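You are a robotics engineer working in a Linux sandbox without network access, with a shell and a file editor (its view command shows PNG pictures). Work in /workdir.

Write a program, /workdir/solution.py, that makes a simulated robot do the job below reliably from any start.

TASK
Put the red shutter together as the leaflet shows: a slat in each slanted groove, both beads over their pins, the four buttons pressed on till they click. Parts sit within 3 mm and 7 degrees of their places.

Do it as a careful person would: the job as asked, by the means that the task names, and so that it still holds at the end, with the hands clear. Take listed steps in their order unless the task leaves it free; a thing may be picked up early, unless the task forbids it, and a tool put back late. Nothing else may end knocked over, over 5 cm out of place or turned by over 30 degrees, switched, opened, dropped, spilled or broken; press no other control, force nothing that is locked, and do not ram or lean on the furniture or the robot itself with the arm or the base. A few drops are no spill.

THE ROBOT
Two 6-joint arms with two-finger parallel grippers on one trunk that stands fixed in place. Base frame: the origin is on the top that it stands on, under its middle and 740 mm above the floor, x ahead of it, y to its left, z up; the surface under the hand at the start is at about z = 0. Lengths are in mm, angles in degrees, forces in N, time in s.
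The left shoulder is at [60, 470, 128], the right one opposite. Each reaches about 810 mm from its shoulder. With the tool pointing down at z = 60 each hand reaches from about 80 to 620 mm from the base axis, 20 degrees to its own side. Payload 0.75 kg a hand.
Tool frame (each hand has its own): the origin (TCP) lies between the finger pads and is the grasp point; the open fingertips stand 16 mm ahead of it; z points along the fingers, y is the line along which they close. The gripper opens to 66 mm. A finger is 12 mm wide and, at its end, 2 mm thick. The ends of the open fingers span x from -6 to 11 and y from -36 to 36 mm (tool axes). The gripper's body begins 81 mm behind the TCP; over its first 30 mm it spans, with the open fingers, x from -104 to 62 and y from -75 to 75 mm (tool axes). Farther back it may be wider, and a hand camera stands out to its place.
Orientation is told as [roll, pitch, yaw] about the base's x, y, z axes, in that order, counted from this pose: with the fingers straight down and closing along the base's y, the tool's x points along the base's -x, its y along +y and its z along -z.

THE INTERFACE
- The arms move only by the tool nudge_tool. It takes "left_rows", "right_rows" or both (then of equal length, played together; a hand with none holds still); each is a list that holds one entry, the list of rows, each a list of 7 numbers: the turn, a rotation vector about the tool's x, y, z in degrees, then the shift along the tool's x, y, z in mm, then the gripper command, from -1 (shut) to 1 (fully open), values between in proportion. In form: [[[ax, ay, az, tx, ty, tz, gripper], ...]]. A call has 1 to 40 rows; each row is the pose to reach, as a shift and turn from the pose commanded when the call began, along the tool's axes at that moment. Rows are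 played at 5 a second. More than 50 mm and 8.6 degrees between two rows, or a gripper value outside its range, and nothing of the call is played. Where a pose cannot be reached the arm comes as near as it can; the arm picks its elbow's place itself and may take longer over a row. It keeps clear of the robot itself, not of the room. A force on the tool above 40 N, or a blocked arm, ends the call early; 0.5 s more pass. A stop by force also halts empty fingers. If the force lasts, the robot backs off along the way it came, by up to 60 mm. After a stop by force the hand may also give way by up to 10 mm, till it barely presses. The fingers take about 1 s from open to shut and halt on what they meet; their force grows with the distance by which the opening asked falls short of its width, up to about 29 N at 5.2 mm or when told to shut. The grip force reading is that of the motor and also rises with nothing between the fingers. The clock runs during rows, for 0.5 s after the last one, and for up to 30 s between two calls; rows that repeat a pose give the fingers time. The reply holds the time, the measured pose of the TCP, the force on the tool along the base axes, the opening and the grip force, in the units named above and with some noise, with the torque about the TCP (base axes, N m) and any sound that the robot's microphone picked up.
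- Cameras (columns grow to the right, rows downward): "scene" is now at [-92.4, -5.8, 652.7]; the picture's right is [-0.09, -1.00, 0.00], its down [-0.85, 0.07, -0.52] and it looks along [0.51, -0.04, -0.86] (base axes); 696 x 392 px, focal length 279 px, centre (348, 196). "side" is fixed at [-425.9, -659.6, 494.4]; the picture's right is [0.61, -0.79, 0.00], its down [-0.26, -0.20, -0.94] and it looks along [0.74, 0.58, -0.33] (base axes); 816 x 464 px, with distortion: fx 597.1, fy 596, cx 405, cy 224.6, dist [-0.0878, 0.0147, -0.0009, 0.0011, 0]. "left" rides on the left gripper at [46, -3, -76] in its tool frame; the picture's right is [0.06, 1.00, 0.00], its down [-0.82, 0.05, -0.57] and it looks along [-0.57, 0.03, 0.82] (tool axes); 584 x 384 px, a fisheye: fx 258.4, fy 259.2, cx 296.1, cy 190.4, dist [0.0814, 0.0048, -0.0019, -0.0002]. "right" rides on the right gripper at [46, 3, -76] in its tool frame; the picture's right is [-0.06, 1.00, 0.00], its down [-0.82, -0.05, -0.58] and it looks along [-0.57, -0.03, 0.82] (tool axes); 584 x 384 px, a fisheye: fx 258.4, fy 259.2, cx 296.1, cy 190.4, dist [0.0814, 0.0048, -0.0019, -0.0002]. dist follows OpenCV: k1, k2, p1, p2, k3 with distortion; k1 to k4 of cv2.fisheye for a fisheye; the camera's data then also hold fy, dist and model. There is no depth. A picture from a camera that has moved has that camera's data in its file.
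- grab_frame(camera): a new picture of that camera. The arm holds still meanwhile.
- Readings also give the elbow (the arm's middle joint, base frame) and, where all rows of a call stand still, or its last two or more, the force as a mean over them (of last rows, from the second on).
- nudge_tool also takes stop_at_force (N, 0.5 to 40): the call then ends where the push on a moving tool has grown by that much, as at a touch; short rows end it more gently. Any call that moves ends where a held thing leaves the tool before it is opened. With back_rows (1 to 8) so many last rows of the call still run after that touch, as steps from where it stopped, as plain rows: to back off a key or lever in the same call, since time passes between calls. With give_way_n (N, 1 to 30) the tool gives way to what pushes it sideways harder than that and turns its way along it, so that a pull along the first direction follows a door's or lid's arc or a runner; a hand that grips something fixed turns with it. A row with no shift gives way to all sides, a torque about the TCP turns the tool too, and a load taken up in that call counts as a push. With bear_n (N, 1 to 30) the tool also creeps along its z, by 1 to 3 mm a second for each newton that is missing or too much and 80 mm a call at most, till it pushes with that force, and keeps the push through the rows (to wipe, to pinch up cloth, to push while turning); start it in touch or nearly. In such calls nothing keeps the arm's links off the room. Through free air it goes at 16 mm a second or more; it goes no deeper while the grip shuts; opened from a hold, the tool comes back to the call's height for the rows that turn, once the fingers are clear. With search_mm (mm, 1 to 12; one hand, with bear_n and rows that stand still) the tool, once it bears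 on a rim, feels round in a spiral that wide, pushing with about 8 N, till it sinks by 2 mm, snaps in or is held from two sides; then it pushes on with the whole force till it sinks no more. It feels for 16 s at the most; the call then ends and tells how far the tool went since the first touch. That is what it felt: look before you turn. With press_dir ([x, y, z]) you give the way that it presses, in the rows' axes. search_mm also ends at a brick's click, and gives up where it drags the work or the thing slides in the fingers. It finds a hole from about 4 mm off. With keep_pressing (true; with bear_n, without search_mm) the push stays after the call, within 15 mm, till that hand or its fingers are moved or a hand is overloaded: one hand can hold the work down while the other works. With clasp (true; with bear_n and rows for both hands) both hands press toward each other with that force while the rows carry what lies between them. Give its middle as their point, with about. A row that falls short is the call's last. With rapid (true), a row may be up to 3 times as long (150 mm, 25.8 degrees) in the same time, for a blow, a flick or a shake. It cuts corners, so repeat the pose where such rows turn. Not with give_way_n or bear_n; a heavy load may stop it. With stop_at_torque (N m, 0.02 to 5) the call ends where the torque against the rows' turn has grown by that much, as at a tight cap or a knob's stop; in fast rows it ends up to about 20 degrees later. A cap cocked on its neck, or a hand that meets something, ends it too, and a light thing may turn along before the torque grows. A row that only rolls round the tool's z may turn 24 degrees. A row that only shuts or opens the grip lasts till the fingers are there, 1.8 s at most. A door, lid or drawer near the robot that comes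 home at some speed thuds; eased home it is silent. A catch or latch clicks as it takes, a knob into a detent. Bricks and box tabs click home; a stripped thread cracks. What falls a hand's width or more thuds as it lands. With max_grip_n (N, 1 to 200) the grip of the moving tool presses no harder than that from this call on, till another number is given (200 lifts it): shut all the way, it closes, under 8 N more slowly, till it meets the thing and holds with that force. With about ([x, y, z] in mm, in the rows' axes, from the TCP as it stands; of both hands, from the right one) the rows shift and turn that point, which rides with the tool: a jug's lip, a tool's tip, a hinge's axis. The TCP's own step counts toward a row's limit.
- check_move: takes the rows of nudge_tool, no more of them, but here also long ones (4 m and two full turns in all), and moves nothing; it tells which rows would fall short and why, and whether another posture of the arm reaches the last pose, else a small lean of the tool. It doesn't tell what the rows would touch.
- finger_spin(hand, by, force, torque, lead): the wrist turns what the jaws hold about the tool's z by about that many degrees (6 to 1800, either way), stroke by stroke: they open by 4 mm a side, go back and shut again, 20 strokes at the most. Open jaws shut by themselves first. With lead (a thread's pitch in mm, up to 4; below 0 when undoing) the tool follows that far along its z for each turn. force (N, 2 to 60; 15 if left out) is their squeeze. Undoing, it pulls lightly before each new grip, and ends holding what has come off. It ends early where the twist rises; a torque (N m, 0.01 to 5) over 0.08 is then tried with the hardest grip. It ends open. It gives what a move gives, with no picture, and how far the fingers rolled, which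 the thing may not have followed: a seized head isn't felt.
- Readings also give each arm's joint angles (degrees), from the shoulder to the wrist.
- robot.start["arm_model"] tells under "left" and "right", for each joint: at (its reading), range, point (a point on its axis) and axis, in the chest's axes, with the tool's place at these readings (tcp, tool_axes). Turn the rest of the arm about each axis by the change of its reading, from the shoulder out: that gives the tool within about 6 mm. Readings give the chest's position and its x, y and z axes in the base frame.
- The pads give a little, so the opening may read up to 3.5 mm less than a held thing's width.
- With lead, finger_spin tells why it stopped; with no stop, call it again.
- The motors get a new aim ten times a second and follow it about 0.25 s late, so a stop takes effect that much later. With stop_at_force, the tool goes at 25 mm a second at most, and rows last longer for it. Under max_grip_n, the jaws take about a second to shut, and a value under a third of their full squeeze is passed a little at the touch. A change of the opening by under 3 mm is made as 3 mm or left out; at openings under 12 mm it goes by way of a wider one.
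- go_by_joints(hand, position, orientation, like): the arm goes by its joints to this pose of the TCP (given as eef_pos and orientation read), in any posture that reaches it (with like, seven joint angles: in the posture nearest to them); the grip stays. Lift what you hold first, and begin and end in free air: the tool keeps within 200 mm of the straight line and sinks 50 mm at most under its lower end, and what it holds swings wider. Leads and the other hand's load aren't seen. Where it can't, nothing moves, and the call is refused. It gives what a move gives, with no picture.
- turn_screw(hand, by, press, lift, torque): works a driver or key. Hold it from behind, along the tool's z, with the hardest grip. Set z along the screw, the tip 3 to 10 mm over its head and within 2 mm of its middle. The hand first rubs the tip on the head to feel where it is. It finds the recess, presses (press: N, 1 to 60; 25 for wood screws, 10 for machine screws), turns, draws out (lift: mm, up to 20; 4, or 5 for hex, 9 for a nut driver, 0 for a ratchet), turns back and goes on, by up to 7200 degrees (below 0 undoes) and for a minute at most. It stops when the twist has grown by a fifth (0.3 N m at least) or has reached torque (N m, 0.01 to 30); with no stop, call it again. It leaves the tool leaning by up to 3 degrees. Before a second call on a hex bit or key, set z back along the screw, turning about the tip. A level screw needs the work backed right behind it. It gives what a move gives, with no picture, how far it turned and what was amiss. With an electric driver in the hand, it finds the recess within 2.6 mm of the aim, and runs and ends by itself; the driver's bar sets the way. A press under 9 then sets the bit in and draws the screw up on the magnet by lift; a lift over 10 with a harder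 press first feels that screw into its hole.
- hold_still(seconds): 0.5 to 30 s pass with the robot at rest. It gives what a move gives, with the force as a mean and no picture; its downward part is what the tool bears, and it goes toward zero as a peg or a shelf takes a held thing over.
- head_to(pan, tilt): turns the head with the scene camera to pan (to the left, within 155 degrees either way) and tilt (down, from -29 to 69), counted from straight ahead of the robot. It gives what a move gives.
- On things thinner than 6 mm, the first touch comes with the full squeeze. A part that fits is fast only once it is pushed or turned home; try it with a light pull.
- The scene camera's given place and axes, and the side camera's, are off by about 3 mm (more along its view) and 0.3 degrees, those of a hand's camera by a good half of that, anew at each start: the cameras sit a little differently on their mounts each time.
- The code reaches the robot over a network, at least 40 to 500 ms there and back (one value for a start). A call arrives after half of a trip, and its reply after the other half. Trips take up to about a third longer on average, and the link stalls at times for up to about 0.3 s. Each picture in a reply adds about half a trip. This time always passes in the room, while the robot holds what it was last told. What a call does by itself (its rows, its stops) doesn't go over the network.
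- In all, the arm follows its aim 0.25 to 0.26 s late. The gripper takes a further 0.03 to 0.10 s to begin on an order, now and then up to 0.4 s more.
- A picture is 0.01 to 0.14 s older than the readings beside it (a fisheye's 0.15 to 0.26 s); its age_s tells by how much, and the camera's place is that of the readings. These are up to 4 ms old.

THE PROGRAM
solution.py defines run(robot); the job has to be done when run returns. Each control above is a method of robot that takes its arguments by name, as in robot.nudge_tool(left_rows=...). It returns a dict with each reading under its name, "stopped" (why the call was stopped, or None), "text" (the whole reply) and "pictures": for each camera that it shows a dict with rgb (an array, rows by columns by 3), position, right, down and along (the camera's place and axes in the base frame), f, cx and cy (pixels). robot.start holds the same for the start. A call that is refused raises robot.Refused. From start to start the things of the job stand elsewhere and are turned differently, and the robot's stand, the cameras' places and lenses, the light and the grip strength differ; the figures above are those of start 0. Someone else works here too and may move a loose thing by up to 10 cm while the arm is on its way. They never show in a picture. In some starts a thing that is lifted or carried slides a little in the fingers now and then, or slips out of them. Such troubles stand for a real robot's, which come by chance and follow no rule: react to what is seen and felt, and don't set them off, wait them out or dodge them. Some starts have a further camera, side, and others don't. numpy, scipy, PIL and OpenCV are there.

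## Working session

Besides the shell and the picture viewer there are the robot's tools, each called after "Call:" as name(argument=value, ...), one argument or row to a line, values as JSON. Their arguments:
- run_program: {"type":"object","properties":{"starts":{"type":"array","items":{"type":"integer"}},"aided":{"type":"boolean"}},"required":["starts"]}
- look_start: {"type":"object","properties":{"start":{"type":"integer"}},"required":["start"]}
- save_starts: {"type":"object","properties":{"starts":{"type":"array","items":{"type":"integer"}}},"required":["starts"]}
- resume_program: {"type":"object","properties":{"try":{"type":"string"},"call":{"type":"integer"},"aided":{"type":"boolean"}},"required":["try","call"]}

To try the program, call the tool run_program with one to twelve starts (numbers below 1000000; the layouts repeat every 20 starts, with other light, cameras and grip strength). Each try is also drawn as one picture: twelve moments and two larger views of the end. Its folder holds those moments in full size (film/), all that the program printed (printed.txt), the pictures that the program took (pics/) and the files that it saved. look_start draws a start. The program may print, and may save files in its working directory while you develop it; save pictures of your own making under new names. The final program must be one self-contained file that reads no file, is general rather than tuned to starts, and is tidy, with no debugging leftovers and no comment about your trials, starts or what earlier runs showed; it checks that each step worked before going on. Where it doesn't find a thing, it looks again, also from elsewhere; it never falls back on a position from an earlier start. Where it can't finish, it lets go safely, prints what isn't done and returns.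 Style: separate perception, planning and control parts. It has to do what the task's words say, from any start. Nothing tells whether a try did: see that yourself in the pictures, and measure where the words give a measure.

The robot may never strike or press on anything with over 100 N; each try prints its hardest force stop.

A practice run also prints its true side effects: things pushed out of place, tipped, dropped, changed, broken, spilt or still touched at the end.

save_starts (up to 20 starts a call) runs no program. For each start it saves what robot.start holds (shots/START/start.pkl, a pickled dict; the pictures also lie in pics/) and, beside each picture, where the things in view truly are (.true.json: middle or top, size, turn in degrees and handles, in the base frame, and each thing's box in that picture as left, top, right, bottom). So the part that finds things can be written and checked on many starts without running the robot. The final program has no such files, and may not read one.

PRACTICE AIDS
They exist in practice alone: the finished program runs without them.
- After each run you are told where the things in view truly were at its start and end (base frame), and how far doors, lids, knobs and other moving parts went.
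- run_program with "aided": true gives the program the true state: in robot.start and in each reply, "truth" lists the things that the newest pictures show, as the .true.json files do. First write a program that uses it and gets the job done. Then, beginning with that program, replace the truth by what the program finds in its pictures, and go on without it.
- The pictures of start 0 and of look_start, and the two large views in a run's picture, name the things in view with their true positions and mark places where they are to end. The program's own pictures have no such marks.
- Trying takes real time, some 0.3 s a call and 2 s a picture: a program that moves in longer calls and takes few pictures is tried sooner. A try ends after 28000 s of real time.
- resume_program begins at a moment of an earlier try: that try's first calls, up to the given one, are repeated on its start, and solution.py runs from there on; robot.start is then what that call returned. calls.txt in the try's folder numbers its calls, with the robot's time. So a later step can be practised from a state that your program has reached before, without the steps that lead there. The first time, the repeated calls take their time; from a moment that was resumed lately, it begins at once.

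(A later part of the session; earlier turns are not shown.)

```bash
cd /workdir && cat src/f_planning.py src/f_z_plans.py src/g_arm.py
```

```text
class Blocked(Exception):
    """A step cannot be done from here."""


class GiveUp(Exception):
    """The job cannot be finished."""


def rod(a, b, width):
    along = unit(b - a)
    across = unit(np.cross(along, X if abs(along[2]) > 0.9 else Z))
    return Box(from_axes(np.array([along, across, np.cross(along, across)]).T, (a + b) / 2), (norm(b - a), width, width))


HAND_BODY = [Box.between((-27, -76, -97), (27, 76, -68)),        # the fingers' rail, in the tool's axes
             Box.between((27, -9, -92), (62, 9, -68)),           # the camera
             Box.between((-104, -24, -142), (-27, 24, -90)),     # the bracket across from it
             Box.between((-40, -34, -230), (32, 34, -97))]       # the wrist


def finger_slices(opening, marks):
    """The fingers are wedges: for each, blocks between these distances from its tip."""
    return [Box.between((-4 - 0.42 * min(far, 58), s * opening / 2, 16 - near),
                        (8 + 0.48 * min(far, 58), s * (opening / 2 + min(2 + 0.43 * far, 25)), 16 - far))
            for s in (1, -1) for near, far in marks]


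@functools.lru_cache(maxsize=None)
def hand_points(opening):
    slices = finger_slices(opening, [(s, s) for s in (0, 5, 10, 15, 21, 28, 36, 46, 58, 72)])
    return np.vstack([block.surface(16) for block in HAND_BODY + slices])


def arm_blocks(chain, q, opening):
    tool, _, points = chain.frames(q)
    hand = HAND_BODY + finger_slices(opening, ((0, 8), (8, 20), (20, 38), (38, 84)))
    return [rod(points[1], points[2], 90), rod(points[2], points[4], 70)] + [block.moved(tool) for block in hand]


def pillar(foot, width, height):
    return [Box(pose(foot + Z * height / 2, (0, 0, yaw)), (width, 0.27 * width, height)) for yaw in range(0, 180, 30)]


def robot_feet(chains):
    """What the camera post and the arms stand on."""
    blocks = pillar(np.zeros(3), 104, 55) + [Box.between((-40, -40, 55), (40, 40, 115))]
    for chain in chains:
        foot = chain.shoulder * [1, 1, 0]
        blocks += pillar(foot, 204, 10) + pillar(foot, 132, 82) + pillar(foot, 110, 170)
        blocks.append(Box.between(foot + (-200, -55, 0), foot + (-60, 55, 62)))
    return blocks


class Space:
    """The room as one arm has to mind it, with this opening and this load (a block in the tool's axes)."""

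    def __init__(self, chain, blocks, opening, load=None):
        self.chain = chain
        self.points = hand_points(round(opening))
        self.load = np.empty((0, 3)) if load is None else load.surface(12)
        self.back = np.array([inv(block.place) for block in blocks])
        self.half = np.array([block.half for block in blocks])

    def room(self, points, most=45.0):
        """How far these points are from the nearest block."""
        middle = points.mean(0)
        reach = np.linalg.norm(points - middle, axis=1).max() + most
        near = box_distance(self.back[:, :3, :3] @ middle + self.back[:, :3, 3], self.half) < reach
        local = points @ self.back[near, :3, :3].transpose(0, 2, 1) + self.back[near, None, :3, 3]
        return box_distance(local, self.half[near, None]).min(initial=most)

    def clearance(self, q, with_load=True):
        tool, _, joints = self.chain.frames(q)
        points = apply(tool, np.vstack([self.points, self.load]) if with_load else self.points)
        forearm = joints[2] + np.linspace(0, 1, 9)[:, None] * (joints[4] - joints[2])
        upper = rod(joints[1], joints[2], 80)
        least = min(points[:, 2].min(), self.room(points), self.room(forearm, 77) - 32, upper.distance(points).min())
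        return min(least, self.leeway(q)) if norm(tool[:3, 3] - self.chain.shoulder) < 300 else least

    def leeway(self, q):
        """How far the hand is from the ring round the arm's foot that the robot keeps it out of."""
        x, y, z = (apply(self.chain.as_read.forward(q), hand_points(66)) - self.chain.shoulder * [1, 1, 0]).T
        return box_distance(np.c_[np.hypot(x, y), z - 64], np.array([110, 22])).min()

    def allows(self, tool, clearance, ease=4.0, with_load=True):
        """The posture for this pose if it is easy and clear enough, else None."""
        q = self.chain.posture(tool)
        return q if q is not None and self.chain.ease(q) >= ease and self.clearance(q, with_load) >= clearance else None

    def line(self, q, target):
        """Postures along the straight way from q to a pose, or None."""
        path = [q]
        for tool in steps_between(self.chain.forward(q), target, 14, 3):
            q = self.chain.solve(tool, q)
            if q is None or self.chain.ease(q) < min(1, self.chain.ease(path[0]) - 1) or np.abs(q - path[-1]).max() > 20:
                return None
            path.append(q)
        return path

    @staticmethod
    def swing(a, b):
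        return list(np.linspace(a, b, 2 + int(np.abs(b - a).max() / 2)))

    def is_clear(self, path, margin=16.0):
        """Whether the path keeps the margin, or near its ends at least as much room as they have."""
        places = np.array([self.chain.forward(q)[:3, 3] for q in path])
        ends = [self.clearance(path[i]) - 1.5 + 0.2 * np.maximum(np.linalg.norm(places - places[i], axis=1) - 25, 0)
                for i in (0, -1)]
        needed = np.minimum(margin, np.minimum(*ends))
        return all(self.clearance(q) >= least for q, least in zip(path, needed))

    def exits(self, q):
        """Ways out of a posture into freer air: none, or upward and toward the shoulder."""
        yield [q]
        tool = self.chain.forward(q)
        inward = unit((self.chain.shoulder - tool[:3, 3]) * [1, 1, 0])
        for up, back in ((35, 0), (70, 0), (35, 50), (70, 60), (130, 30), (130, 120), (200, 100), (60, -80), (150, -100)):
            path = self.line(q, shifted(tool, Z * up + inward * back))
            if path and self.is_clear(path):
                yield path

    def route(self, q, goal, by_way_of):
        """A clear path between two postures."""
        direct = self.line(q, self.chain.forward(goal))
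        if direct and np.abs(direct[-1] - goal).max() < 5 and self.is_clear(direct):
            return direct
        pairs = sorted(((a, b[::-1]) for b in list(self.exits(goal)) for a in list(self.exits(q))),
                       key=lambda pair: len(pair[0]) + len(pair[1]))
        for middle in [[]] + [[posture] for posture in by_way_of]:
            for out, into in pairs:
                stops = [out[-1]] + middle + [into[0]]
                across = [p for a, b in zip(stops, stops[1:]) for p in self.swing(a, b)]
                if self.is_clear(across):
                    return out + across + into
        raise Blocked("no clear way for the arm")


OPENINGS = {"slat": 20.0, "bead": 35.0, "button": 30.0}       # the fingers as they come down on a part
RELEASES = {"slat": 14.0, "bead": 35.0, "button": 28.0}       # and as they let it go
LEANS = {"slat": (0, 10, 20), "bead": (0, 12), "button": (0, 14, 28, -14, -28, -40)}
SEAT_HEIGHTS = {"slat": (22, 67), "bead": (2, 47), "button": (0, 47)}      # the lowest and highest stop over a seat
LOOK_FROM, WIDE = 50.0, 66.0
PASSING, SETTING_DOWN = 6, 100          # what these ways to change the grip cost in merit


def hold(kind, lean):
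    """A part's pose in the tool's axes: fingers across its y, leaning so that they point toward its +x."""
    tips = {"slat": (-34, 0, -2), "bead": (-94, 0, -3.2), "button": (0.1 * lean, 0, -5.2 + 0.1 * abs(lean))}[kind]
    return inv(pose(tips, (0, -lean, 0)) @ tool_pose((0, 0, 0)) @ pose((-2, 0, -16)))


def backed(tool, by=LOOK_FROM):
    return tool @ pose((0, 0, -by))


class Way:
    """How an arm holds a part at one place: the turn of the part's axes about their z, and the fingers' lean."""

    def __init__(self, arm, spin, lean, merit):
        self.arm, self.spin, self.lean, self.merit = arm, turned((0, 0, spin)), lean, merit


class Planner:
    """Chooses arms, grips and paths."""

    def __init__(self, bench):
        self.bench, self.failed = bench, []         # failed: the tool's poses in grips that came to nothing

    def other(self, arm):
        return self.bench.arms[arm is self.bench.arms[0]]

    def space(self, arm, opening=None, without=(), alone=False):
        other, blocks = self.other(arm), self.bench.obstacles(without)
        if not alone:
            blocks += arm_blocks(other.chain, other.joints(), other.gap())
        load = None
        if arm.part:        # with room for it to slide and droop in the fingers
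            size = SIZES[arm.part.kind]
            load = Box(arm.held, size + Z * (10 + 0.1 * size[0]))
        return Space(arm.chain, blocks, arm.gap() if opening is None else opening, load)

    @staticmethod
    def rest(arm, ahead=210, out=0, height=230):
        x, y, _ = arm.chain.shoulder
        return arm.chain.posture(tool_pose((x + ahead, y + np.sign(y) * out, height)))

    def viewpoint(self, point, across):
        """An arm and a posture from which its camera sees this point, with the fingers' line near that direction."""
        arms = sorted(self.bench.arms, key=lambda arm: norm(arm.chain.shoulder - point))
        spaces = [self.space(arm, WIDE, alone=True) for arm in arms]
        for lean, distance in ((0, 190), (18, 190), (0, 140), (35, 170), (50, 150)):
            for arm, space in zip(arms, spaces):
                options = []
                for bearing, spin in itertools.product(range(0, 360 if lean else 1, 45), range(0, 360, 30)):
                    tool = pose(point, lean * turned((0, 0, bearing))[:3, 0]) @ tool_pose((0, 0, 0), (0, 0, spin)) @ pose((30, 0, -distance))
                    q = space.allows(tool, 25, 8)
                    if q is not None:
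                        options.append((100 * abs(tool[:3, 1] @ across) - abs(q[5]) / 10, q))
                if options:
                    return arm, max(options, key=lambda option: option[0])[1]
        raise Blocked("no arm can look there")

    @staticmethod
    def merit(space, tools, ease):
        """How comfortable the worst of these poses is; None if one is out of reach or too tight."""
        worst = np.inf
        for tool in tools:
            q = space.chain.posture(tool)
            if q is None or space.chain.ease(q) < ease:
                return None
            clearance = space.clearance(q, with_load=False)
            if clearance < -4:
                return None
            worst = min(worst, min(space.chain.ease(q), 20) + 3 * min(clearance, 4) + 10 * min(clearance, 0) - abs(q[5]) / 30)
        return worst

    def ways(self, arm, kind, place, opening, leans=(), heights=None, without=(), grip=None):
        """The best way for each lean in which this arm can hold a part at this place, or for a given grip.

        The hand has to get there from these heights, or else along its fingers."""
        space, best = self.space(arm, opening, without, alone=True), {}
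        grips = {lean: hold(kind, lean) for lean in leans} if grip is None else {0: grip}
        for (lean, held), spin in itertools.product(grips.items(), range(0, 360, 20 if kind == "button" else 180)):
            tool = place @ turned((0, 0, spin)) @ inv(held)
            if any(norm(gap(tool, other)) < 12 for other in self.failed):
                continue
            tools = [shifted(tool, place[:3, 2] * h) for h in heights] if heights else [tool, backed(tool)]
            merit = self.merit(space, tools, 6 if grip is None else 2)
            if merit is not None and (lean not in best or merit - abs(lean) / 4 > best[lean].merit):
                best[lean] = Way(arm, spin, lean, merit - abs(lean) / 4)
        return sorted(best.values(), key=lambda way: -way.merit)

    def takes(self, part):
        return [way for arm in self.bench.arms
                for way in self.ways(arm, part.kind, part.place, OPENINGS[part.kind], LEANS[part.kind], without=[part])]

    def puts(self, arm, kind, seat, grip=None):
        leans = (0,) if kind == "slat" else LEANS[kind]
        return self.ways(arm, kind, self.bench.frame @ seat, RELEASES[kind], leans, SEAT_HEIGHTS[kind], grip=grip)

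    def delivery(self, arm):
        """The best way to seat the part that this arm holds, which may be the other arm's; or None."""
        kind, seat = arm.part.kind, arm.part.seat
        own = self.puts(arm, kind, seat, arm.held)
        if kind == "slat":
            own = own if norm(gap(arm.held, hold(kind, 0))[3:]) < 8 else []
            own += self.puts(self.other(arm), kind, seat)
        return max(own, key=lambda way: way.merit - PASSING * (way.arm is not arm), default=None)

    @staticmethod
    def change_of_grip(kind, take, put):
        if (take.arm, take.lean) == (put.arm, put.lean):
            return 0
        return PASSING if kind == "slat" and take.arm is not put.arm else SETTING_DOWN

    def options(self, parts, seats):
        """For each part and seat, the best take and put: in one grip if that can be."""
        puts, table = [[way for arm in self.bench.arms for way in self.puts(arm, parts[0].kind, seat)] for seat in seats], {}
        for part in parts:
            takes = self.takes(part)
            for index, ends in enumerate(puts):
                pairs = [(a.merit + b.merit - self.change_of_grip(part.kind, a, b), a, b) for a in takes for b in ends]
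                if pairs:
                    table[part, index] = max(pairs, key=lambda pair: pair[0])
        return table

    def choose(self, kind, seats):
        """The part, its seat and the way to take it, for the next step."""
        parts = self.bench.loose(kind)
        table = self.options(parts, seats)
        if not table:
            self.failed.clear()
            raise Blocked(f"no {kind} is in reach")
        best = (-np.inf, None)
        for order in itertools.permutations(parts + [None] * (len(seats) - len(parts)), len(seats)):
            pairs = [pair for pair in zip(order, range(len(seats))) if pair in table]
            total = sum(table[pair][0] + 1000 for pair in pairs)
            if pairs and total > best[0]:
                best = (total, pairs[0])
        part, index = best[1]
        return part, seats[index], table[part, index][1]

    def free_spot(self, arm, seat=None):
        """A pose on the bare table where the arm can set its part down; if a seat is given, handy for taking it there."""
        kind = arm.part.kind
        space, here = self.space(arm, alone=True), arm.place()[:3, 3]
        ends = [] if seat is None else [way for each in self.bench.arms for way in self.puts(each, kind, seat)]
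        places = [pose((x, y, SIZES[kind][2] / 2), (0, 0, yaw)) for x in range(60, 461, 40) for y in range(-400, 401, 40)
                  for yaw in ((0,) if kind == "button" else (0, 90))]
        rooms = [space.room(Box(place, SIZES[kind]).surface(12), 50) for place in places]
        for room, place in sorted(zip(rooms, places), key=lambda spot: norm(spot[1][:3, 3] - here) - 12 * spot[0]):
            ways = room > 8 and self.ways(arm, kind, place, OPENINGS[kind], heights=(6, LOOK_FROM), grip=arm.held)
            if ways and (not ends or any(a.merit > 15 and self.change_of_grip(kind, a, b) < SETTING_DOWN
                                         for a in self.takes(Part(kind, place)) for b in ends)):
                return place @ ways[0].spin
        raise Blocked(f"no room to set the {kind} down")

    def meeting(self, giver, taker, given, taken):
        """Where the giver is to show its part so that the taker can grip it; given and taken are its poses in their tools."""
        spaces, options = [self.space(arm, alone=True) for arm in (giver, taker)], []
        side = np.sign(giver.chain.shoulder[1])
        for x, z, spin in itertools.product((260, 320, 380), (210, 250, 300), range(0, 360, 30)):
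            place = pose((x, 0, z), (-90 * side, 0, 0)) @ turned((0, 0, spin))
            tools = [place @ inv(given), place @ inv(taken), backed(place @ inv(taken))]
            postures = [arm.chain.posture(tool) for arm, tool in zip((giver, taker, taker), tools)]
            if all(q is not None and giver.chain.ease(q) > 15 for q in postures):
                twist = max(np.abs(q[[3, 5]]).max() for q in postures)
                options.append((z + 2 * twist, place, postures))
        for _, place, postures in sorted(options, key=lambda option: option[0]):
            if all(space.clearance(q) > 30 for space, q in zip(spaces + spaces[1:], postures)):
                return place
        raise Blocked("no place to pass the part from hand to hand")


# ============================== control ==============================

CAMERA_SEATS = {"left": (46.4, -2.8, -76.0), "right": (46.4, 2.8, -76.0)}        # in the tools' axes


class Link:
    """The robot, with its newest readings."""

    def __init__(self, robot):
        self.robot, self.reading, self.clicked = robot, dict(robot.start), False
        self.chest = from_axes(np.array(robot.start["chest axes"]).T, robot.start["chest position"])

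    def call(self, name, **arguments):
        try:
            reply = getattr(self.robot, name)(**arguments)
        except self.robot.Refused as refusal:
            raise Blocked(str(refusal)) from refusal
        self.reading.update(reply)
        self.clicked |= any(sound in str(reply.get("heard", "")) for sound in ("click", "snap"))
        return reply

    def picture(self, camera):
        return View(self.call("grab_frame", camera=camera)["pictures"][camera])


class Friction:
    """How far each joint's aim has to lead it, from its load and the way it moves; learnt as the arm lands."""

    USUAL = np.array([[0, 0.14, 0, 0], [-0.1, 0.2, -0.15, 0.09], [-0.1, 0.2, -0.1, 0.03],
                      [0, 0.15, -0.2, 0], [0.05, 0.17, -0.2, 0], [0, 0.17, 0, 0]])
    SPREAD, NOISE = np.array([0.08, 0.08, 0.03, 0.03]), 0.1

    def __init__(self):
        self.factors = self.USUAL.copy()
        self.doubt = np.tile(np.diag(self.SPREAD ** 2), (6, 1, 1))

    @staticmethod
    def terms(loads, way):
        return np.stack([np.ones(6), way, loads, way * np.abs(loads)], 1)

    def lead(self, loads, way):
        return (self.factors * self.terms(loads, way)).sum(1)

    def learn(self, loads, way, lead):
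        surprise = np.clip(lead - self.lead(loads, way), -0.3, 0.3)
        for j, terms in enumerate(self.terms(loads, way)):
            if way[j]:
                self.doubt[j, :2, :2] += np.eye(2) * 0.012 ** 2
                gain = self.doubt[j] @ terms / (terms @ self.doubt[j] @ terms + self.NOISE ** 2)
                self.factors[j] += gain * surprise[j]
                self.doubt[j] -= np.outer(gain, terms @ self.doubt[j])


class Arm:
    """One arm: `model` is the arm as its readings tell it, `chain` as it truly is."""

    STIFFNESS = np.radians([60, 245, 225, 57, 85, 10])          # N m a degree

    def __init__(self, link, side):
        self.link, self.side = link, side
        self.aim, self.aim_known = self.read(), False
        mount = inv(self.aim) @ View(link.robot.start["pictures"][side]).place
        mount[:3, 3] = CAMERA_SEATS[side]
        self.model = self.chain = Chain(link.reading["arm_model"][side], link.chest, mount)
        self.friction = Friction()
        self.opening, self.part, self.held = self.width(), None, None

    def value(self, name):
        return self.link.reading[f"{self.side}_{name}"]

    def read(self):
        return tool_pose(self.value("eef_pos"), self.value("orientation"))

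    def width(self):
        return self.value("width")

    def gap(self):
        return max(self.opening, self.width())

    def joints(self):
        rough = np.array(self.value("joint angles"))[JOINTS]
        exact = self.model.solve(self.read(), rough)
        return rough if exact is None or np.abs(exact - rough).max() > 3 else exact

    def place(self):
        return self.chain.forward(self.joints())

    def look(self):
        view = self.link.picture(self.side)
        view.joints = self.joints()
        self.locate(view)
        return view

    def locate(self, view):
        view.tool = self.chain.forward(view.joints)
        view.place = view.tool @ self.chain.mount

    def aim_for(self, q, way=np.zeros(6), push=None):
        """The aim that brings the joints there, moving that way; push is a point and a force to bring to bear on it."""
        aim = q + self.friction.lead(self.model.loads(q), way)
        if push is not None:
            _, axes, points = self.chain.frames(q)
            aim = aim + (np.cross(push[0] - points, push[1]) * axes).sum(1) / 1000 / self.STIFFNESS
        return self.model.forward(aim)

    def renew_aim(self):
        """Sets the aim afresh to where the arm is; for free air."""
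        aim = self.aim_for(self.joints())
        angles = Rotation.from_matrix(aim[:3, :3] @ DOWN).as_euler("xyz", degrees=True)
        self.link.call("go_by_joints", hand=self.side, position=aim[:3, 3].tolist(), orientation=angles.tolist(),
                       like=list(self.value("joint angles")))
        self.aim, self.aim_known = aim, True

    def play(self, aims, **options):
        """Plays these aims, one a row. Tells whether all of them were played."""
        grip = float(np.clip(self.opening / 33 - 1, -1, 1))
        aims = [step for a, b in zip([self.aim, *aims], aims) for step in steps_between(a, b, 48, 8)]
        for first in range(0, len(aims), 40):
            some = aims[first:first + 40]
            steps = [inv(self.aim) @ aim for aim in some]
            rows = [[*turn_of(step).tolist(), *step[:3, 3].tolist(), grip] for step in steps]
            reply = self.link.call("nudge_tool", **{f"{self.side}_rows": [rows]}, **options)
            self.aim = some[-1]
            if reply["stopped"] or "short by" in reply["text"]:
                self.aim, self.aim_known = self.aim_for(self.joints()), False
                return False
        return True

    def paced(self, path, pace):
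        """The path cut into rows of at most so many millimetres, with a gentle start and end."""
        poses = [self.chain.forward(q) for q in path]
        steps = np.array([gap(a, b) for a, b in zip(poses, poses[1:])])
        costs = np.maximum(np.linalg.norm(steps[:, :3], axis=1) / pace, np.linalg.norm(steps[:, 3:], axis=1) / 6.5)
        marks = np.r_[0, np.cumsum(costs + 1e-6)]
        shares = np.r_[0.5, np.ones(int(np.ceil(max(marks[-1] - 1.1, 0)))), 0.4, 0.2]
        stops = np.r_[0, np.cumsum(shares)] / shares.sum() * marks[-1]
        return np.stack([np.interp(stops, marks, joint) for joint in np.transpose(path)], 1)

    def follow(self, path, pace=38.0, free=True, **options):
        """Goes along a path of postures, each joint's aim leading it by its friction."""
        rows = self.paced(path, pace)
        changes = np.diff(rows, axis=0)
        moves = np.abs(changes).sum(0) > 0.07
        ways = np.sign(changes) * moves
        aims = [self.aim_for(q, way) for q, way in zip([rows[0], *rows[1:], rows[-1]], [ways[0], *ways, ways[-1]])]
        done = self.play(aims, **options)
        if done and free:
            read, loads = self.joints(), self.model.loads(rows[-1])
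            slid = np.abs(rows[-1] - rows[max(-5, -len(rows))]) > 0.5
            aimed = self.model.solve(self.aim, read)
            if self.aim_known and aimed is not None:
                self.friction.learn(loads, ways[-1] * slid, aimed - read)
        return done

    def push(self, point, force):
        """Brings this force to bear on a point that the hand touches."""
        q = self.joints()
        way = np.sign(np.linalg.solve(self.chain.jacobian(q)[1], np.r_[force, 0, 0, 0])) * [0, 1, 1, 0, 0, 0]
        return self.play([self.aim_for(q, way, (point, force))] * 2)

    def grip(self, opening, rows=2):
        self.opening = opening
        self.play([self.aim] * rows)
```

```bash
cd /workdir && cat src/h_job.py
```

```text
class Fitting:
    """How a kind of part is lowered into its seat.

    ends: the points of it that go in first; within: how well they have to be lined up, and above: how high over the
    seat; stages: the heights that it is lowered to, each with the height that its ends have to get below there;
    tries: how often one grip is tried; aim: a shift along the part; aside: how far from the seat the frame is sighted."""

    def __init__(self, ends, within, above, stages, tries, aim=0.0, aside=0.0):
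        self.ends, self.within, self.above, self.stages = np.array(ends, float), within, above, stages
        self.tries, self.aim, self.aside = tries, aim, aside

    def offsets(self, place, part):
        return apply(inv(place) @ part, self.ends) - self.ends


FITTINGS = {"slat": Fitting([(79, 0, -18), (-79, 0, -18)], (0.5, 1.2, 2), 47, [(31, 34.5), (22, 31)], 2, aim=-0.3),
            "bead": Fitting([(130, 0, 0), (-130, 0, 0)], (0.7, 0.7, 2), 25, [(13, 17.5), (2, 10)], 3, aim=-0.5, aside=50),
            "button": Fitting([(0, 0, -8)], (0.45, 0.45, 2), 14, [(5.5, 8.2), (2, 9)], 1)}
TRIES = [(0, 0, 0), (0, 0, 0), (-1, 0, 0), (0, -0.7, 0), (1, 0, 0), (-1, 0.7, 0)]       # shifts of the aim, try by try
PRESSES = [(0, 0, 0), (0.2, 0, 0), (-0.2, 0, 0), (0, 0.2, 0), (0, -0.2, 0), (0, 0, 0)]      # sideways shares of a push
SETBACKS, STEPS = 25, 120           # so many at the most before the job is given up


class Job:
    """The steps of the leaflet."""

    def __init__(self, robot):
        self.link = Link(robot)
        self.arms = [Arm(self.link, side) for side in ("left", "right")]
        self.bench = Bench(View(robot.start["pictures"]["scene"]), self.arms)
        self.planner = Planner(self.bench)
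        self.misses = 0             # how often the part in hand has missed its seat
        self.tries = 0              # how often it has been tried in its present grip, or checked since it was let go
        self.trail = None           # where a part was lost that has not been looked for yet
        self.unchecked = None       # the arm, the part and the tool's pose of a release that has not been checked yet
        self.doubts = []            # parts that could not be brought home

    # ---- moves

    def travel(self, arm, path, **options):
        done = arm.follow(path, **options)
        self.check_grip(arm)
        return done

    def go(self, arm, target):
        """Takes an arm to a pose or a posture, round whatever is in the way."""
        goal = arm.chain.posture(target) if np.shape(target) == (4, 4) else target
        if goal is None:
            raise Blocked("a pose is out of reach")
        if np.abs(arm.joints() - goal).max() < 1:
            return
        if not arm.aim_known:
            arm.renew_aim()
        if not self.travel(arm, self.planner.space(arm).route(arm.joints(), goal, [self.planner.rest(arm)])):
            raise Blocked("an arm was stopped on its way")

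    def straight(self, arm, *targets, pace=10.0, **options):
        path, space = [arm.joints()], self.planner.space(arm)
        for target in targets:
            leg = space.line(path[-1], target)
            if leg is None:
                raise Blocked("a pose is out of reach")
            path += leg[1:]
        return self.travel(arm, path, pace=pace, **options)

    def park(self, arm):
        self.go(arm, self.planner.rest(arm))

    # ---- getting ready, and finding things

    def gaze(self, pan, tilt):
        self.link.call("head_to", pan=pan, tilt=tilt)

    def prepare(self):
        view, gazes = View(self.link.robot.start["pictures"]["scene"]), [(0, 62), (20, 52), (-20, 52), (0, 45)]
        while not self.bench.find_frame(view):
            if not gazes:
                raise GiveUp("the frame is not to be seen")
            self.gaze(*gazes.pop(0))
            view = self.link.picture("scene")
        self.gaze(0, 62)
        for arm in self.arms:
            self.park(arm)
        self.bench.find_frame(self.link.picture("scene"))
        for arm in self.arms:
            self.calibrate(arm)
            self.park(arm)
        self.survey(*SEATS)

    def calibrate(self, arm):
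        side = np.sign(arm.chain.shoulder[1])
        for x, y, z, roll, pitch, yaw in ((-50, 130, 190, 0, 0, -30), (-70, 90, 130, -25, 0, 0), (-80, 140, 140, 0, -25, -80),
                                          (-20, 170, 130, 10, 20, 10), (-130, 110, 140, -15, -20, -20)):
            tool = self.bench.frame @ tool_pose((x, side * y, z), (side * roll, pitch, side * yaw))
            if self.planner.space(arm).allows(tool, 25) is not None:
                self.go(arm, tool)
                self.bench.see_frame(arm, arm.look())

    def survey(self, *kinds):
        """Looks for the parts that are not accounted for: with the scene camera, then closely with a hand's."""
        for arm in self.arms:
            self.park(arm)
        scene = self.link.picture("scene")
        for kind in kinds:
            visited = []
            for hint in self.bench.hints(scene, kind):
                point = hint.place[:3, 3]
                if self.bench.lacking(kind) and self.bench.is_new(hint) and all(norm(point - p) > 50 for p in visited):
                    visited.append(point)
                    self.look_for(kind, point, hint.place[:3, 0 if kind == "bead" else 1])

    def look_for(self, kind, point, across=Y):
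        try:
            arm, posture = self.planner.viewpoint(point, across)
            self.park(self.planner.other(arm))
            arm.opening = WIDE
            self.go(arm, posture)
        except Blocked:
            return
        self.bench.find(arm, arm.look(), kind, point)

    def search(self, kind):
        """Looks where a part was lost, then over the whole table from afar, then patch by patch."""
        trail, self.trail = self.trail, None
        if trail is not None:
            self.look_for(kind, trail * [1, 1, 0])
        if self.bench.lacking(kind):
            self.survey(kind)
        for x, y in itertools.product((60, 260, 460), range(-450, 451, 180)):
            if not self.bench.loose(kind):
                self.look_for(kind, np.array([x, y, 0.0]))
        if not self.bench.loose(kind):
            raise GiveUp(f"a {kind} is not to be found")

    def lose(self, part, near, why):
        self.bench.forget(part, near)
        self.trail = near
        raise Blocked(f"a {part.kind} {why}")

    # ---- taking a part

    def check_grip(self, arm):
        if arm.part and not -4 < arm.width() - SIZES[arm.part.kind][1] < 3:
            part, arm.part = arm.part, None
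            self.lose(part, (arm.place() @ arm.held)[:3, 3], "is not in the fingers")

    def take(self, part, seat, way):
        arm, held = way.arm, hold(part.kind, way.lean)
        self.park(self.planner.other(arm))
        part.place, part.seat = part.place @ way.spin, seat
        arm.opening = OPENINGS[part.kind]
        for _ in range(4):
            before = part.place
            self.go(arm, backed(before @ inv(held)))
            if not self.bench.see_loose(arm, arm.look(), part):
                self.lose(part, before[:3, 3], "is not where it was")
            if norm(gap(before, part.place)[:3]) < 8:
                break
        tool = part.place @ inv(held)
        self.planner.failed.append(tool)
        self.straight(arm, backed(tool, 26), tool)
        arm.grip(0)
        gripped = inv(arm.place()) @ part.place
        if norm(gripped[:3, 3] - held[:3, 3]) > 8 or not -4 < arm.width() - SIZES[part.kind][1] < 3:
            self.release(arm, OPENINGS[part.kind], -LOOK_FROM * tool[:3, 2])
            self.lose(part, part.place[:3, 3], "was not gripped")
        self.planner.failed.pop()
        arm.part, arm.held, self.tries = part, from_axes(held[:3, :3], gripped[:3, 3] * [1, 0, 1]), 0
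        self.straight(arm, backed(arm.place(), LOOK_FROM))

    def release(self, arm, opening, away):
        """Opens the fingers and draws them back by this shift."""
        arm.part = None
        arm.grip(opening)
        self.straight(arm, shifted(arm.place(), away))

    def pass_slat(self, giver):
        taker, part = self.planner.other(giver), giver.part
        held, flip = hold("slat", 0), turned((0, 180, 0))
        self.go(giver, self.planner.meeting(giver, taker, giver.held, held @ flip) @ inv(giver.held))
        self.bench.see_held(giver, giver.look())
        place = giver.place() @ giver.held @ flip
        taker.opening = 40
        self.go(taker, backed(place @ inv(held)))
        place = self.bench.see_offered(taker.look(), place)
        if place is None:
            raise Blocked("the other hand does not see the slat")
        self.straight(taker, place @ inv(held))
        taker.grip(0)
        self.check_grip(giver)
        if not -4 < taker.width() - SLAT[1] < 3:
            self.release(taker, 40, -LOOK_FROM * taker.place()[:3, 2])
            raise Blocked("the other hand missed the slat")
        taker.part, taker.held, self.tries = part, held, 0
        self.release(giver, 40, -LOOK_FROM * giver.place()[:3, 2])
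        self.park(giver)

    def set_down(self, arm, seat=None):
        part = arm.part
        place = self.planner.free_spot(arm, seat)
        self.go(arm, lifted(place, LOOK_FROM) @ inv(arm.held))
        self.bench.see_held(arm, arm.look())
        self.straight(arm, lifted(place, 12) @ inv(arm.held), lifted(place, -2) @ inv(arm.held), pace=6, free=False)
        part.place = place
        self.release(arm, OPENINGS[part.kind], Z * LOOK_FROM)

    # ---- putting a part in its place

    def deliver(self, arm):
        """Puts the held part in its seat, or gets it into another grip."""
        self.check_grip(arm)
        part = arm.part
        self.park(self.planner.other(arm))
        way = self.planner.delivery(arm)
        self.tries += 1
        if way is None or self.tries > FITTINGS[part.kind].tries:
            self.set_down(arm, part.seat)
        elif way.arm is not arm:
            self.pass_slat(arm)
        elif self.insert(arm, part.seat @ way.spin):
            part.place, part.seated = self.bench.frame @ part.seat, True
            self.unchecked, self.tries = (arm, part, arm.place()), 0
            self.release(arm, RELEASES[part.kind], part.place[:3, 2] * 45)
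        else:
            self.misses += 1
            raise Blocked(f"a {part.kind} missed its seat")

    def sight(self, arm, seat, fitting):
        """Looks at the frame and the held part; gives the seat's pose as seen from here."""
        aside = pose(-X * np.sign(seat[0, 3]) * fitting.aside)
        self.go(arm, self.bench.frame @ aside @ lifted(seat, fitting.above + 9) @ inv(arm.held))
        view = arm.look()
        frame = self.bench.see_frame(arm, view)
        self.bench.see_held(arm, view)
        return frame @ seat

    def gauge(self, arm, seat, fitting):
        """Stands the held button on the bead beside its pin, to see how it sits in the fingers; gives the seat's pose."""
        beside = self.bench.frame @ pose(Y * np.sign(arm.chain.shoulder[1]) * 31) @ seat
        self.go(arm, lifted(beside, 25) @ inv(arm.held))
        self.straight(arm, lifted(beside, 8) @ inv(arm.held), lifted(beside, -5) @ inv(arm.held), pace=4, free=False)
        self.bench.see_standing(arm, arm.look(), beside[2, 3])
        self.straight(arm, lifted(beside, fitting.above + 8) @ inv(arm.held), free=False)
        return self.bench.frame @ seat

    def line_up(self, arm, place, fitting):
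        self.straight(arm, lifted(place, 8) @ inv(arm.held), place @ inv(arm.held))
        for _ in range(4):
            if (np.abs(fitting.offsets(place, arm.place() @ arm.held)) < fitting.within).all():
                return
            self.straight(arm, place @ inv(arm.held))

    def insert(self, arm, seat):
        """Lowers the held part into its seat, or takes it up again if it misses. Tells whether it went in."""
        fitting, self.link.clicked = FITTINGS[arm.part.kind], False
        place = (self.gauge if arm.part.kind == "button" else self.sight)(arm, seat, fitting)
        place = place @ pose(X * fitting.aim + TRIES[self.misses % len(TRIES)])
        self.line_up(arm, lifted(place, fitting.above), fitting)
        for height, limit in fitting.stages:
            self.straight(arm, lifted(place, height) @ inv(arm.held), pace=4, free=False)
            unseen = not self.bench.see_held(arm, arm.look()) and arm.part.kind == "slat"
            heights = fitting.offsets(place, arm.place() @ arm.held)[:, 2]
            if unseen or heights.max() > limit:
                self.straight(arm, shifted(arm.place(), place[:3, 2] * (fitting.above + 9 - heights.min())), free=False)
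                return False
        self.misses = 0
        return True

    def press(self, arm, part, forces):
        """Presses on a part's top with the shut fingertips, harder and harder till it clicks."""
        up, tool = part.place[:3, 2], arm.place()
        tip = apply(tool, (2 - np.clip(40 * tool[:3, 0] @ up, -5, 5), 0, 16))
        top = part.place[:3, 3] + up * SIZES[part.kind][2] / 2
        arm.grip(0)
        self.straight(arm, shifted(tool, top - tip + up * 14), shifted(tool, top - tip + up * 5))
        self.straight(arm, shifted(tool, top - tip), pace=3, free=False)
        touch, aside = apply(inv(arm.place()), top), PRESSES[(self.tries - 1) % len(PRESSES)]
        for force in forces:
            slid = norm(np.cross(apply(arm.place(), touch) - top, up))
            if self.link.clicked or slid > 4 or not arm.push(top, force * (aside - up)):
                break
        self.straight(arm, shifted(arm.place(), up * 40), free=False)

    def settle(self, arm, part, tool):
        """Sees that a part which was let go is in its seat, and presses it home if need be."""
        self.tries += 1
        if self.tries > len(PRESSES):
            self.doubts.append(part)
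        elif part.kind != "bead":
            for height in (45, 90, 25):
                if arm.chain.posture(shifted(tool, part.place[:3, 2] * height)) is None:
                    continue
                self.go(arm, shifted(tool, part.place[:3, 2] * height))
                arm.grip(WIDE)
                off = self.bench.see_seated(arm, arm.look(), part)
                if off is not None:
                    break
            else:
                self.unchecked = None
                self.lose(part, part.place[:3, 3], "is not in its seat")
            if part.kind == "slat" and off[2, 3] > 3:
                self.press(arm, part, (5, 10))
                raise Blocked("a slat had to be pushed home")
            if part.kind == "button" and not self.link.clicked:
                self.press(arm, part, (7, 12, 17, 22, 26, 29))
                if not self.link.clicked:
                    raise Blocked("a button did not click")
        self.unchecked = None

    # ---- the whole job

    def advance(self, kind):
        holder = next((arm for arm in self.arms if arm.part), None)
        if holder:
            self.deliver(holder)
        elif self.unchecked:
            self.settle(*self.unchecked)
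        elif self.trail is not None or not self.bench.loose(kind):
            self.search(kind)
        else:
            seats = self.bench.free_seats(kind)
            self.take(*self.planner.choose(kind, seats[:1] if kind == "slat" else seats))

    def assemble(self):
        self.prepare()
        setbacks = 0
        for _ in range(STEPS):
            kinds = [kind for kind in SEATS if self.bench.free_seats(kind)]
            if not kinds and not self.unchecked:
                return
            try:
                self.advance(kinds[0] if kinds else None)
            except Blocked as setback:
                print(f"Setback: {setback}.")
                setbacks += 1
                if setbacks > SETBACKS:
                    break
        raise GiveUp("too much went wrong")

    def withdraw(self):
        """Sets down what is held and takes the hands clear."""
        for step in (self.set_down, self.park):
            for arm in self.arms:
                try:
                    if arm.part or step == self.park:
                        step(arm)
                except Blocked as trouble:
                    print(f"The {arm.side} arm could not withdraw: {trouble}.")

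    def report(self):
        for kind in SEATS:
            if self.bench.free_seats(kind):
                print(f"Not done: {len(self.bench.free_seats(kind))} of {COUNTS[kind]} {kind}s are not in place.")
        for part in self.doubts + ([self.unchecked[1]] if self.unchecked else []):
            print(f"Not done: a {part.kind} is not known to be home.")


def run(robot):
    job = Job(robot)
    try:
        job.assemble()
    except (Blocked, GiveUp) as trouble:
        print(f"Giving up: {trouble}.")
    job.withdraw()
    job.report()
```

```bash
cd /workdir && cat src/e_kinematics.py; cat hooks.py; cat mk.sh; cat mkres.py
```

```text
# ============================== planning ==============================

JOINTS = [0, 1, 3, 4, 5, 6]                 # the readings hold a seventh joint that never moves


class Chain:
    """Forward and inverse kinematics of one arm, in the base frame."""

    def __init__(self, model, chest, mount):
        self.home = np.array(model["at"])[JOINTS]
        self.limits = np.array(model["range"])[JOINTS]
        self.axes = unit(np.array(model["axis"])[JOINTS]) @ chest[:3, :3].T
        self.points = apply(chest, np.array(model["point"])[JOINTS])
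        self.tool = chest @ from_axes(np.array(model["tool_axes"]).T, model["tcp"])
        self.shoulder, elbow, wrist = self.points[[1, 2, 4]]
        self.upper, self.fore, self.hand = norm(elbow - self.shoulder), norm(wrist - elbow), norm(self.tool[:3, 3] - wrist)
        self.home_fold = self.fold(wrist)
        self.offsets, self.stand, self.mount, self.as_read = np.zeros(6), np.eye(4), mount, self

    def corrected(self, errors):
        """This arm with errors in its joints' zeros, its camera's seat and its stand."""
        out = copy.copy(self)
        out.offsets, out.mount = errors[:6], self.mount @ pose(errors[6:9], errors[9:12])
        out.stand = pose(self.shoulder + errors[12:15], errors[15:18]) @ pose(-self.shoulder)
        return out

    def frames(self, q):
        """The tool's pose, and each joint's axis and a point on it."""
        t, axes, points = self.stand, np.empty((6, 3)), np.empty((6, 3))
        for j, angle in enumerate(q + self.offsets - self.home):
            axes[j], points[j] = t[:3, :3] @ self.axes[j], apply(t, self.points[j])
            step = turned(self.axes[j] * angle)
            step[:3, 3] = self.points[j] - step[:3, :3] @ self.points[j]
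            t = t @ step
        return t @ self.tool, axes, points

    def forward(self, q):
        return self.frames(q)[0]

    def jacobian(self, q):
        tool, axes, points = self.frames(q)
        return tool, np.vstack([np.radians(np.cross(axes, tool[:3, 3] - points)).T, axes.T])

    def fold(self, wrist):
        """Bearing, lean of the upper arm and bend of the elbow that bring the wrist to this point."""
        way = wrist - self.shoulder
        span = np.clip(norm(way), 30, self.upper + self.fore - 0.1)
        lean = np.arccos(way[2] / norm(way)) - np.arccos((self.upper ** 2 + span ** 2 - self.fore ** 2) / (2 * self.upper * span))
        bend = np.arccos((span ** 2 - self.upper ** 2 - self.fore ** 2) / (2 * self.upper * self.fore))
        return np.degrees([np.arctan2(way[1], way[0]) * np.sign(self.axes[0, 2]), lean, bend])

    def posture(self, target):
        """Joint angles for this pose, with the elbow up and the wrist bent forward; or None."""
        wrist = apply(inv(self.stand) @ target, -Z * self.hand)
        if norm(wrist - self.shoulder) > self.upper + self.fore - 1:
            return None
        q = np.r_[self.home[:3] + self.fold(wrist) - self.home_fold, 0, 0, 0]
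        straight, axes, _ = self.frames(q - self.offsets)
        signs = np.sign([axes[3] @ straight[:3, 2], axes[4] @ straight[:3, 1], axes[5] @ straight[:3, 2]])
        turn = Rotation.from_matrix(straight[:3, :3].T @ target[:3, :3] @ turned((0, 1e-3, 0))[:3, :3])
        q[3:] = turn.as_euler("ZYZ", degrees=True) * signs
        if q[4] < 0:
            q[3:] = q[3] + 180, -q[4], q[5] + 180
        return self.solve(target, (q - self.offsets + 180) % 360 - 180)

    def solve(self, target, q):
        """Joint angles near q that give this pose, or None."""
        q, scale = np.array(q, float), np.array([1, 1, 1, 4, 4, 4.0])
        for _ in range(25):
            tool, jacobian = self.jacobian(q)
            error = gap(tool, target) * scale
            if norm(error) < 0.01:
                return q
            jacobian = jacobian * scale[:, None]
            step = np.linalg.solve(jacobian.T @ jacobian + 0.02 * np.eye(6), jacobian.T @ error)
            q += step * min(1, 15 / np.abs(step).max())
        return None

    def ease(self, q):
        """Degrees to the nearest joint limit, stretched elbow or straight wrist."""
        return min((q - self.limits[:, 0]).min(), (self.limits[:, 1] - q).min(),
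                   q[2] - self.home[2] + self.home_fold[2] - 12, q[4] - 12)

    def loads(self, q):
        """Roughly the torque of the arm's weight about each joint, in N m."""
        tool, axes, points = self.frames(q)
        masses = [(1, 0.8, 0.3 * points[1] + 0.7 * points[2]), (2, 0.6, 0.5 * (points[2] + points[4])),
                  (4, 0.9, 0.5 * (points[4] + tool[:3, 3]))]
        out = np.zeros(6)
        for last, mass, place in masses:
            arms = np.cross(place - points[:last + 1], -Z * mass * 9.81e-3)
            out[:last + 1] += (arms * axes[:last + 1]).sum(1)
        return out


class Calibration:
    """How the arms truly stand against their readings, and where the frame is: learnt from the hands' pictures."""

    ARM_SPREAD = [2.5] * 6 + [1.5, 1.5, 2, 0.2, 0.2, 0.2] + [1.2, 1.2, 1.2, 0.2, 0.2, 0.01]
    SPREAD = np.array(ARM_SPREAD * 2 + [5, 5, 0.4, 0.03, 0.03, 0.5])
    FLOOR = np.diag([0.35] * 3 + [0.07] * 3) ** 2

    def __init__(self, arms, frame):
        self.arms, self.first_frame = arms, frame
        self.values, self.sightings = np.zeros(len(self.SPREAD)), []

    def chain(self, arm, values):
        return arm.model.corrected(values[18 * self.arms.index(arm):][:18])

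    def frame(self, values=None):
        return nudged(self.first_frame, (self.values if values is None else values)[-6:])

    def count(self, arm):
        return sum(sighting[0] is arm for sighting in self.sightings)

    def learn_grip(self, arm, seen):
        """A gripped part, seen at this pose from the camera, lies midway between the fingers."""
        self.learn(arm, lambda values: (self.chain(arm, values).mount @ seen)[1:2, 3] / 0.3)

    def learn_frame(self, arm, joints, fit):
        weight = np.linalg.inv(np.linalg.cholesky(fit.covariance + self.FLOOR))

        def misfit(values):
            chain = self.chain(arm, values)
            off = inv(chain.forward(joints) @ chain.mount) @ self.frame(values) @ inv(fit.seen)
            return weight @ np.r_[off[:3, 3], turn_of(off)]

        self.learn(arm, misfit)

    def learn(self, arm, misfit):
        self.sightings.append([arm, misfit, None])
        young = self.count(arm) < 5
        for _ in range(3):
            information, pull = np.diag(self.SPREAD ** -2), self.values / self.SPREAD ** 2
            for sighting in self.sightings:
                errors = sighting[1](self.values)
                fresh = young and sighting[0] is arm
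                if fresh or sighting[2] is None:
                    steps = 0.01 * np.eye(len(self.values))
                    sighting[2] = np.stack([sighting[1](self.values + step) - errors for step in steps], 1) / 0.01
                trust = 1 if fresh else 1 / (1 + errors @ errors / 60)
                information = information + trust * sighting[2].T @ sighting[2]
                pull = pull + trust * sighting[2].T @ errors
            self.values = self.values - np.linalg.solve(information, pull)
        for each in self.arms:
            each.chain = self.chain(each, self.values)


# ---- dev hooks
import pickle,time,traceback
np.set_printoptions(precision=2,suppress=True,linewidth=200)
LOG=[]
import builtins
_TXT=open('log.txt','w')
def print(*a):
    builtins.print(*a,file=_TXT,flush=True)
    if str(a[0]).startswith(('Giving','Not done','Traceback','The ','Setback')): builtins.print(*a)
def note(*a): LOG.append(a)
_call=Link.call
def call(self,name,**k):
    self.n=getattr(self,'n',0)+1
    r=_call(self,name,**k)
    extra=[l for l in r['text'].split('\n') if not l.startswith(('clock','left_','right_','chest','head pan','stops so far','stopped')) and 'joints allow' not in l] if name!='grab_frame' else []
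    if extra or r.get('stopped'): print('  [%d]'%self.n,name,(r.get('stopped') or '')[:150],' | '.join(extra)[:200])
    note('call',self.n,name,k,{a:b for a,b in r.items() if a not in('pictures','text')}); return r
Link.call=call
_pic=Link.picture
def picture(self,camera):
    v=_pic(self,camera); self.p=getattr(self,'p',-1)+1; v.n=self.p; note('pic',v.n,self.n); v.camera=camera; return v
Link.picture=picture
_fit=fit_shape
def fit_shape(view,shape,seen,spread,reaches=(8,5,3,2),pivot=None,blockers=()):
    f=_fit(view,shape,seen,spread,reaches,pivot,blockers)
    name=[k for k,v in globals().items() if v is shape and k.endswith('SHAPE')]
    rec=('fit',getattr(view,'n',-1),getattr(view,'camera','scene'),name[0] if name else '?',seen,spread,reaches,pivot,[(b.place,2*b.half) for b in blockers],f.seen,f.count,f.share,view.place.copy(),getattr(view,'joints',None),f.covariance)
    f.rec=rec
    return f
_fit_in=fit_in
LAST={}
def fit_in(view,shape,place,*a,**k):
    f=_fit_in(view,shape,place,*a,**k); LOG.append(f.rec+(place,)); LAST.setdefault('fits',[]).append('%d/%.2f'%(f.count,f.share)); return f
def fits(): return ' '.join(LAST.pop('fits',[])[:6])
_learn=Friction.learn
def learn(self,loads,way,lead):
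    note('land',id(self),loads,way,lead,self.lead(loads,way)); _learn(self,loads,way,lead)
Friction.learn=learn
def six(t): return np.r_[t[:3,3],turn_of(t)].round(1)
def wrap(cls,name,before=None,after=None):
    f=getattr(cls,name)
    def g(self,*a,**k):
        s=before(self,*a,**k) if before else None
        r=f(self,*a,**k)
        if after: after(self,r,s,*a,**k)
        return r
    setattr(cls,name,g)
def pn(link): return 'c%d p%d'%(getattr(link,'n',0),getattr(link,'p',-1))
wrap(Job,'take',lambda J,part,seat,way: print(pn(J.link),'TAKE',part.kind,part.place[:3,3].round(),'->',seat[:3,3].round(),way.arm.side,way.lean,'t=%.0f'%J.link.reading['clock']))
wrap(Job,'look_for',lambda J,*a: fits(),lambda J,r,s,kind,point,*a: print(pn(J.link),'look',kind,point.round(),'lacking',J.bench.lacking(kind)))
wrap(Job,'pass_slat',lambda J,g: print(pn(J.link),' PASS'))
wrap(Job,'set_down',lambda J,*a: print(pn(J.link),' SET DOWN'))
def _a(J,r,s,arm,place,fitting):
    LAST['place']=place=lifted(place,-fitting.above); print('   above',six(inv(place)@arm.place()@arm.held),arm.side)
wrap(Job,'line_up',None,_a)
def _a(J,r,s,arm,seat):
    place=LAST.pop('place'); note('lower',arm.part.kind,arm.side,r)
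    print('   last',six(inv(place)@arm.place()@arm.held),'F',arm.value('wrist_force')) if r else print('   MISS')
wrap(Job,'insert',lambda *a: LAST.pop('place',0),_a)
def _a(B,r,s,arm,view,h): print('   p%d standing d'%view.n,gap(s,arm.held).round(1),'F',arm.value('wrist_force'),fits(),'' if r else 'NOFIT')
wrap(Bench,'see_standing',lambda B,arm,*a: (fits(),arm.held)[1],_a)
def _b(B,arm,view): fits(); return arm.held
def _a(B,r,s,arm,view):
    d=gap(s,arm.held).round(1)
    if 'place' in LAST: print('   p%d stage'%view.n,six(inv(LAST['place'])@arm.place()@arm.held),'F',arm.value('wrist_force'),'d',d,fits(),'' if r else 'NOFIT')
    else: print('   p%d held d'%view.n,d,fits(),'' if r else 'NOFIT')
wrap(Bench,'see_held',_b,_a)
wrap(Bench,'see_frame',lambda *a: fits(),lambda B,r,s,arm,view: print('   p%d NOFRAME'%view.n,fits()) if r is B.frame and B.free_seats('bead') else None)
wrap(Bench,'see_seated',lambda *a: fits(),lambda B,r,s,arm,view,part: print('   p%d seated'%view.n,None if r is None else six(r),fits()))
_off=Bench.see_offered
def see_offered(view,place):
    fits(); r=_off(view,place); print('   p%d offered'%view.n,'NOFIT' if r is None else six(inv(place)@r),fits()); return r
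Bench.see_offered=staticmethod(see_offered)
def _a(A,r,s,point,force): print('   push',norm(force),A.value('eef_pos'),A.value('wrist_force'))
wrap(Arm,'push',None,_a)
def dump(): pickle.dump(LOG,open('log.pkl','wb'))
_run=run
def run(robot):
    t=time.time(); c=time.process_time()
    try: (go if 'go' in globals() else _run)(robot)
    except Exception: print(traceback.format_exc()[-1200:])
    finally: dump(); print('END real %.0f cpu %.0f'%(time.time()-t,time.process_time()-c))

# ---- snapshots
SNAPS=[]; SIGHT=[]
wrap(Calibration,'learn_grip',lambda C,arm,seen: SIGHT.append((arm.side,seen)))
wrap(Calibration,'learn_frame',lambda C,arm,joints,fit: SIGHT.append((arm.side,joints,fit.seen,fit.covariance)))
def seat_index(p): return next((i for i,s in enumerate(SEATS[p.kind]) if s is p.seat),None)
def snapshot(J,*a):
    B=J.bench; ix=lambda p: None if p is None else B.parts.index(p)
    SNAPS.append(copy.deepcopy(dict(n=J.link.n,p=J.link.p,frame=B.frame,leaflet=(B.leaflet.place,2*B.leaflet.half),first=B.calibration.first_frame,values=B.calibration.values,sight=list(SIGHT),
      parts=[(p.kind,p.place,seat_index(p),p.seated) for p in B.parts],stands=[(k,b.place,2*b.half) for k,b in B.stands],
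      arms=[(a.aim,a.aim_known,a.opening,ix(a.part),a.held,a.friction.factors,a.friction.doubt) for a in J.arms],
      tries=J.tries,misses=J.misses,unchecked=J.unchecked and (J.arms.index(J.unchecked[0]),ix(J.unchecked[1]),J.unchecked[2]),trail=J.trail,clicked=J.link.clicked,
      reading={k:v for k,v in J.link.reading.items() if k not in('pictures','text','truth')})))
wrap(Job,'advance',snapshot)
def restore(robot,start,S):
    now=robot.start
    class R:
        Refused=robot.Refused
        def __getattr__(s,k): return getattr(robot,k)
    r=R(); r.start=start; J=Job(r); B=J.bench
    J.link.reading.update(S['reading']); J.link.n=0; J.link.p=-1; J.link.clicked=S['clicked']
    B.frame=S['frame']; B.leaflet=Box(*S['leaflet']); C=B.calibration=Calibration(J.arms,S['first']); C.values=S['values']
    real=C.learn; C.learn=lambda arm,m: C.sightings.append([arm,m,None])
    for s in S['sight']:
        arm=J.arms[s[0]=='right']
        C.learn_grip(arm,s[1]) if len(s)==2 else C.learn_frame(arm,s[1],Fit(s[2],0,0,s[3]))
    del C.learn
    for a in J.arms: a.chain=C.chain(a,C.values)
    for kind,place,seat,seated in S['parts']:
        p=Part(kind,place); p.seat=None if seat is None else SEATS[kind][seat]; p.seated=seated; B.parts.append(p)
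    B.stands=[(k,Box(p,s)) for k,p,s in S['stands']]
    for a,(aim,known,op,part,held,f,d) in zip(J.arms,S['arms']):
        a.aim,a.aim_known,a.opening,a.part,a.held=aim,known,op,None if part is None else B.parts[part],held; a.friction.factors,a.friction.doubt=f,d
    u=S['unchecked']; J.unchecked=u and (J.arms[u[0]],B.parts[u[1]],u[2]); J.trail=S['trail']; J.tries=S.get('tries',0); J.misses=S.get('misses',0)
    return J
def slim(start):
    s=dict(start); s['pictures']={k:{**v,'rgb':np.zeros((8,8,3),np.uint8)} for k,v in start['pictures'].items()}; s.pop('truth',0); return s
_init=Job.__init__
def __init__(J,robot): _init(J,robot); LAST['start']=slim(robot.start)
Job.__init__=__init__
def dump(): pickle.dump(LOG,open('log.pkl','wb')); pickle.dump((LAST.get('start'),SNAPS),open('snaps.pkl','wb'))
def carry_on(J):
    J.prepare=lambda: None
    try: J.assemble()
    except (Blocked,GiveUp) as t: print(f"Giving up: {t}.")
    J.withdraw(); J.report()
#!/bin/sh
# dev build: mk.sh [extra files...]
cd /workdir; cat src/*.py hooks.py "$@" > solution.py; echo "SETBACKS=${SB:-6}" >> solution.py; python3 -c "import ast;ast.parse(open('solution.py').read())"
# mkres.py run [call] : lists the snapshots, or writes res.py for the one at that call
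import sys,pickle,base64,zlib
start,S=pickle.load(open('/workdir/runs/'+sys.argv[1]+'/snaps.pkl','rb'))
if len(sys.argv)<3:
    print(' '.join('%d:%d%s%s'%(s['n'],sum(p[3] for p in s['parts']),'h'*any(a[3] is not None for a in s['arms']),'u'*bool(s['unchecked'])) for s in S))
else:
    s=[s for s in S if s['n']==int(sys.argv[2])][-1]
    open('/workdir/res.py','w').write("\nimport base64,zlib\nSTART,SNAP=pickle.loads(zlib.decompress(base64.b64decode(%r)))\ndef go(robot): (step if 'step' in globals() else carry_on)(restore(robot,START,SNAP))\n"%base64.b64encode(zlib.compress(pickle.dumps((start,s)))))
```

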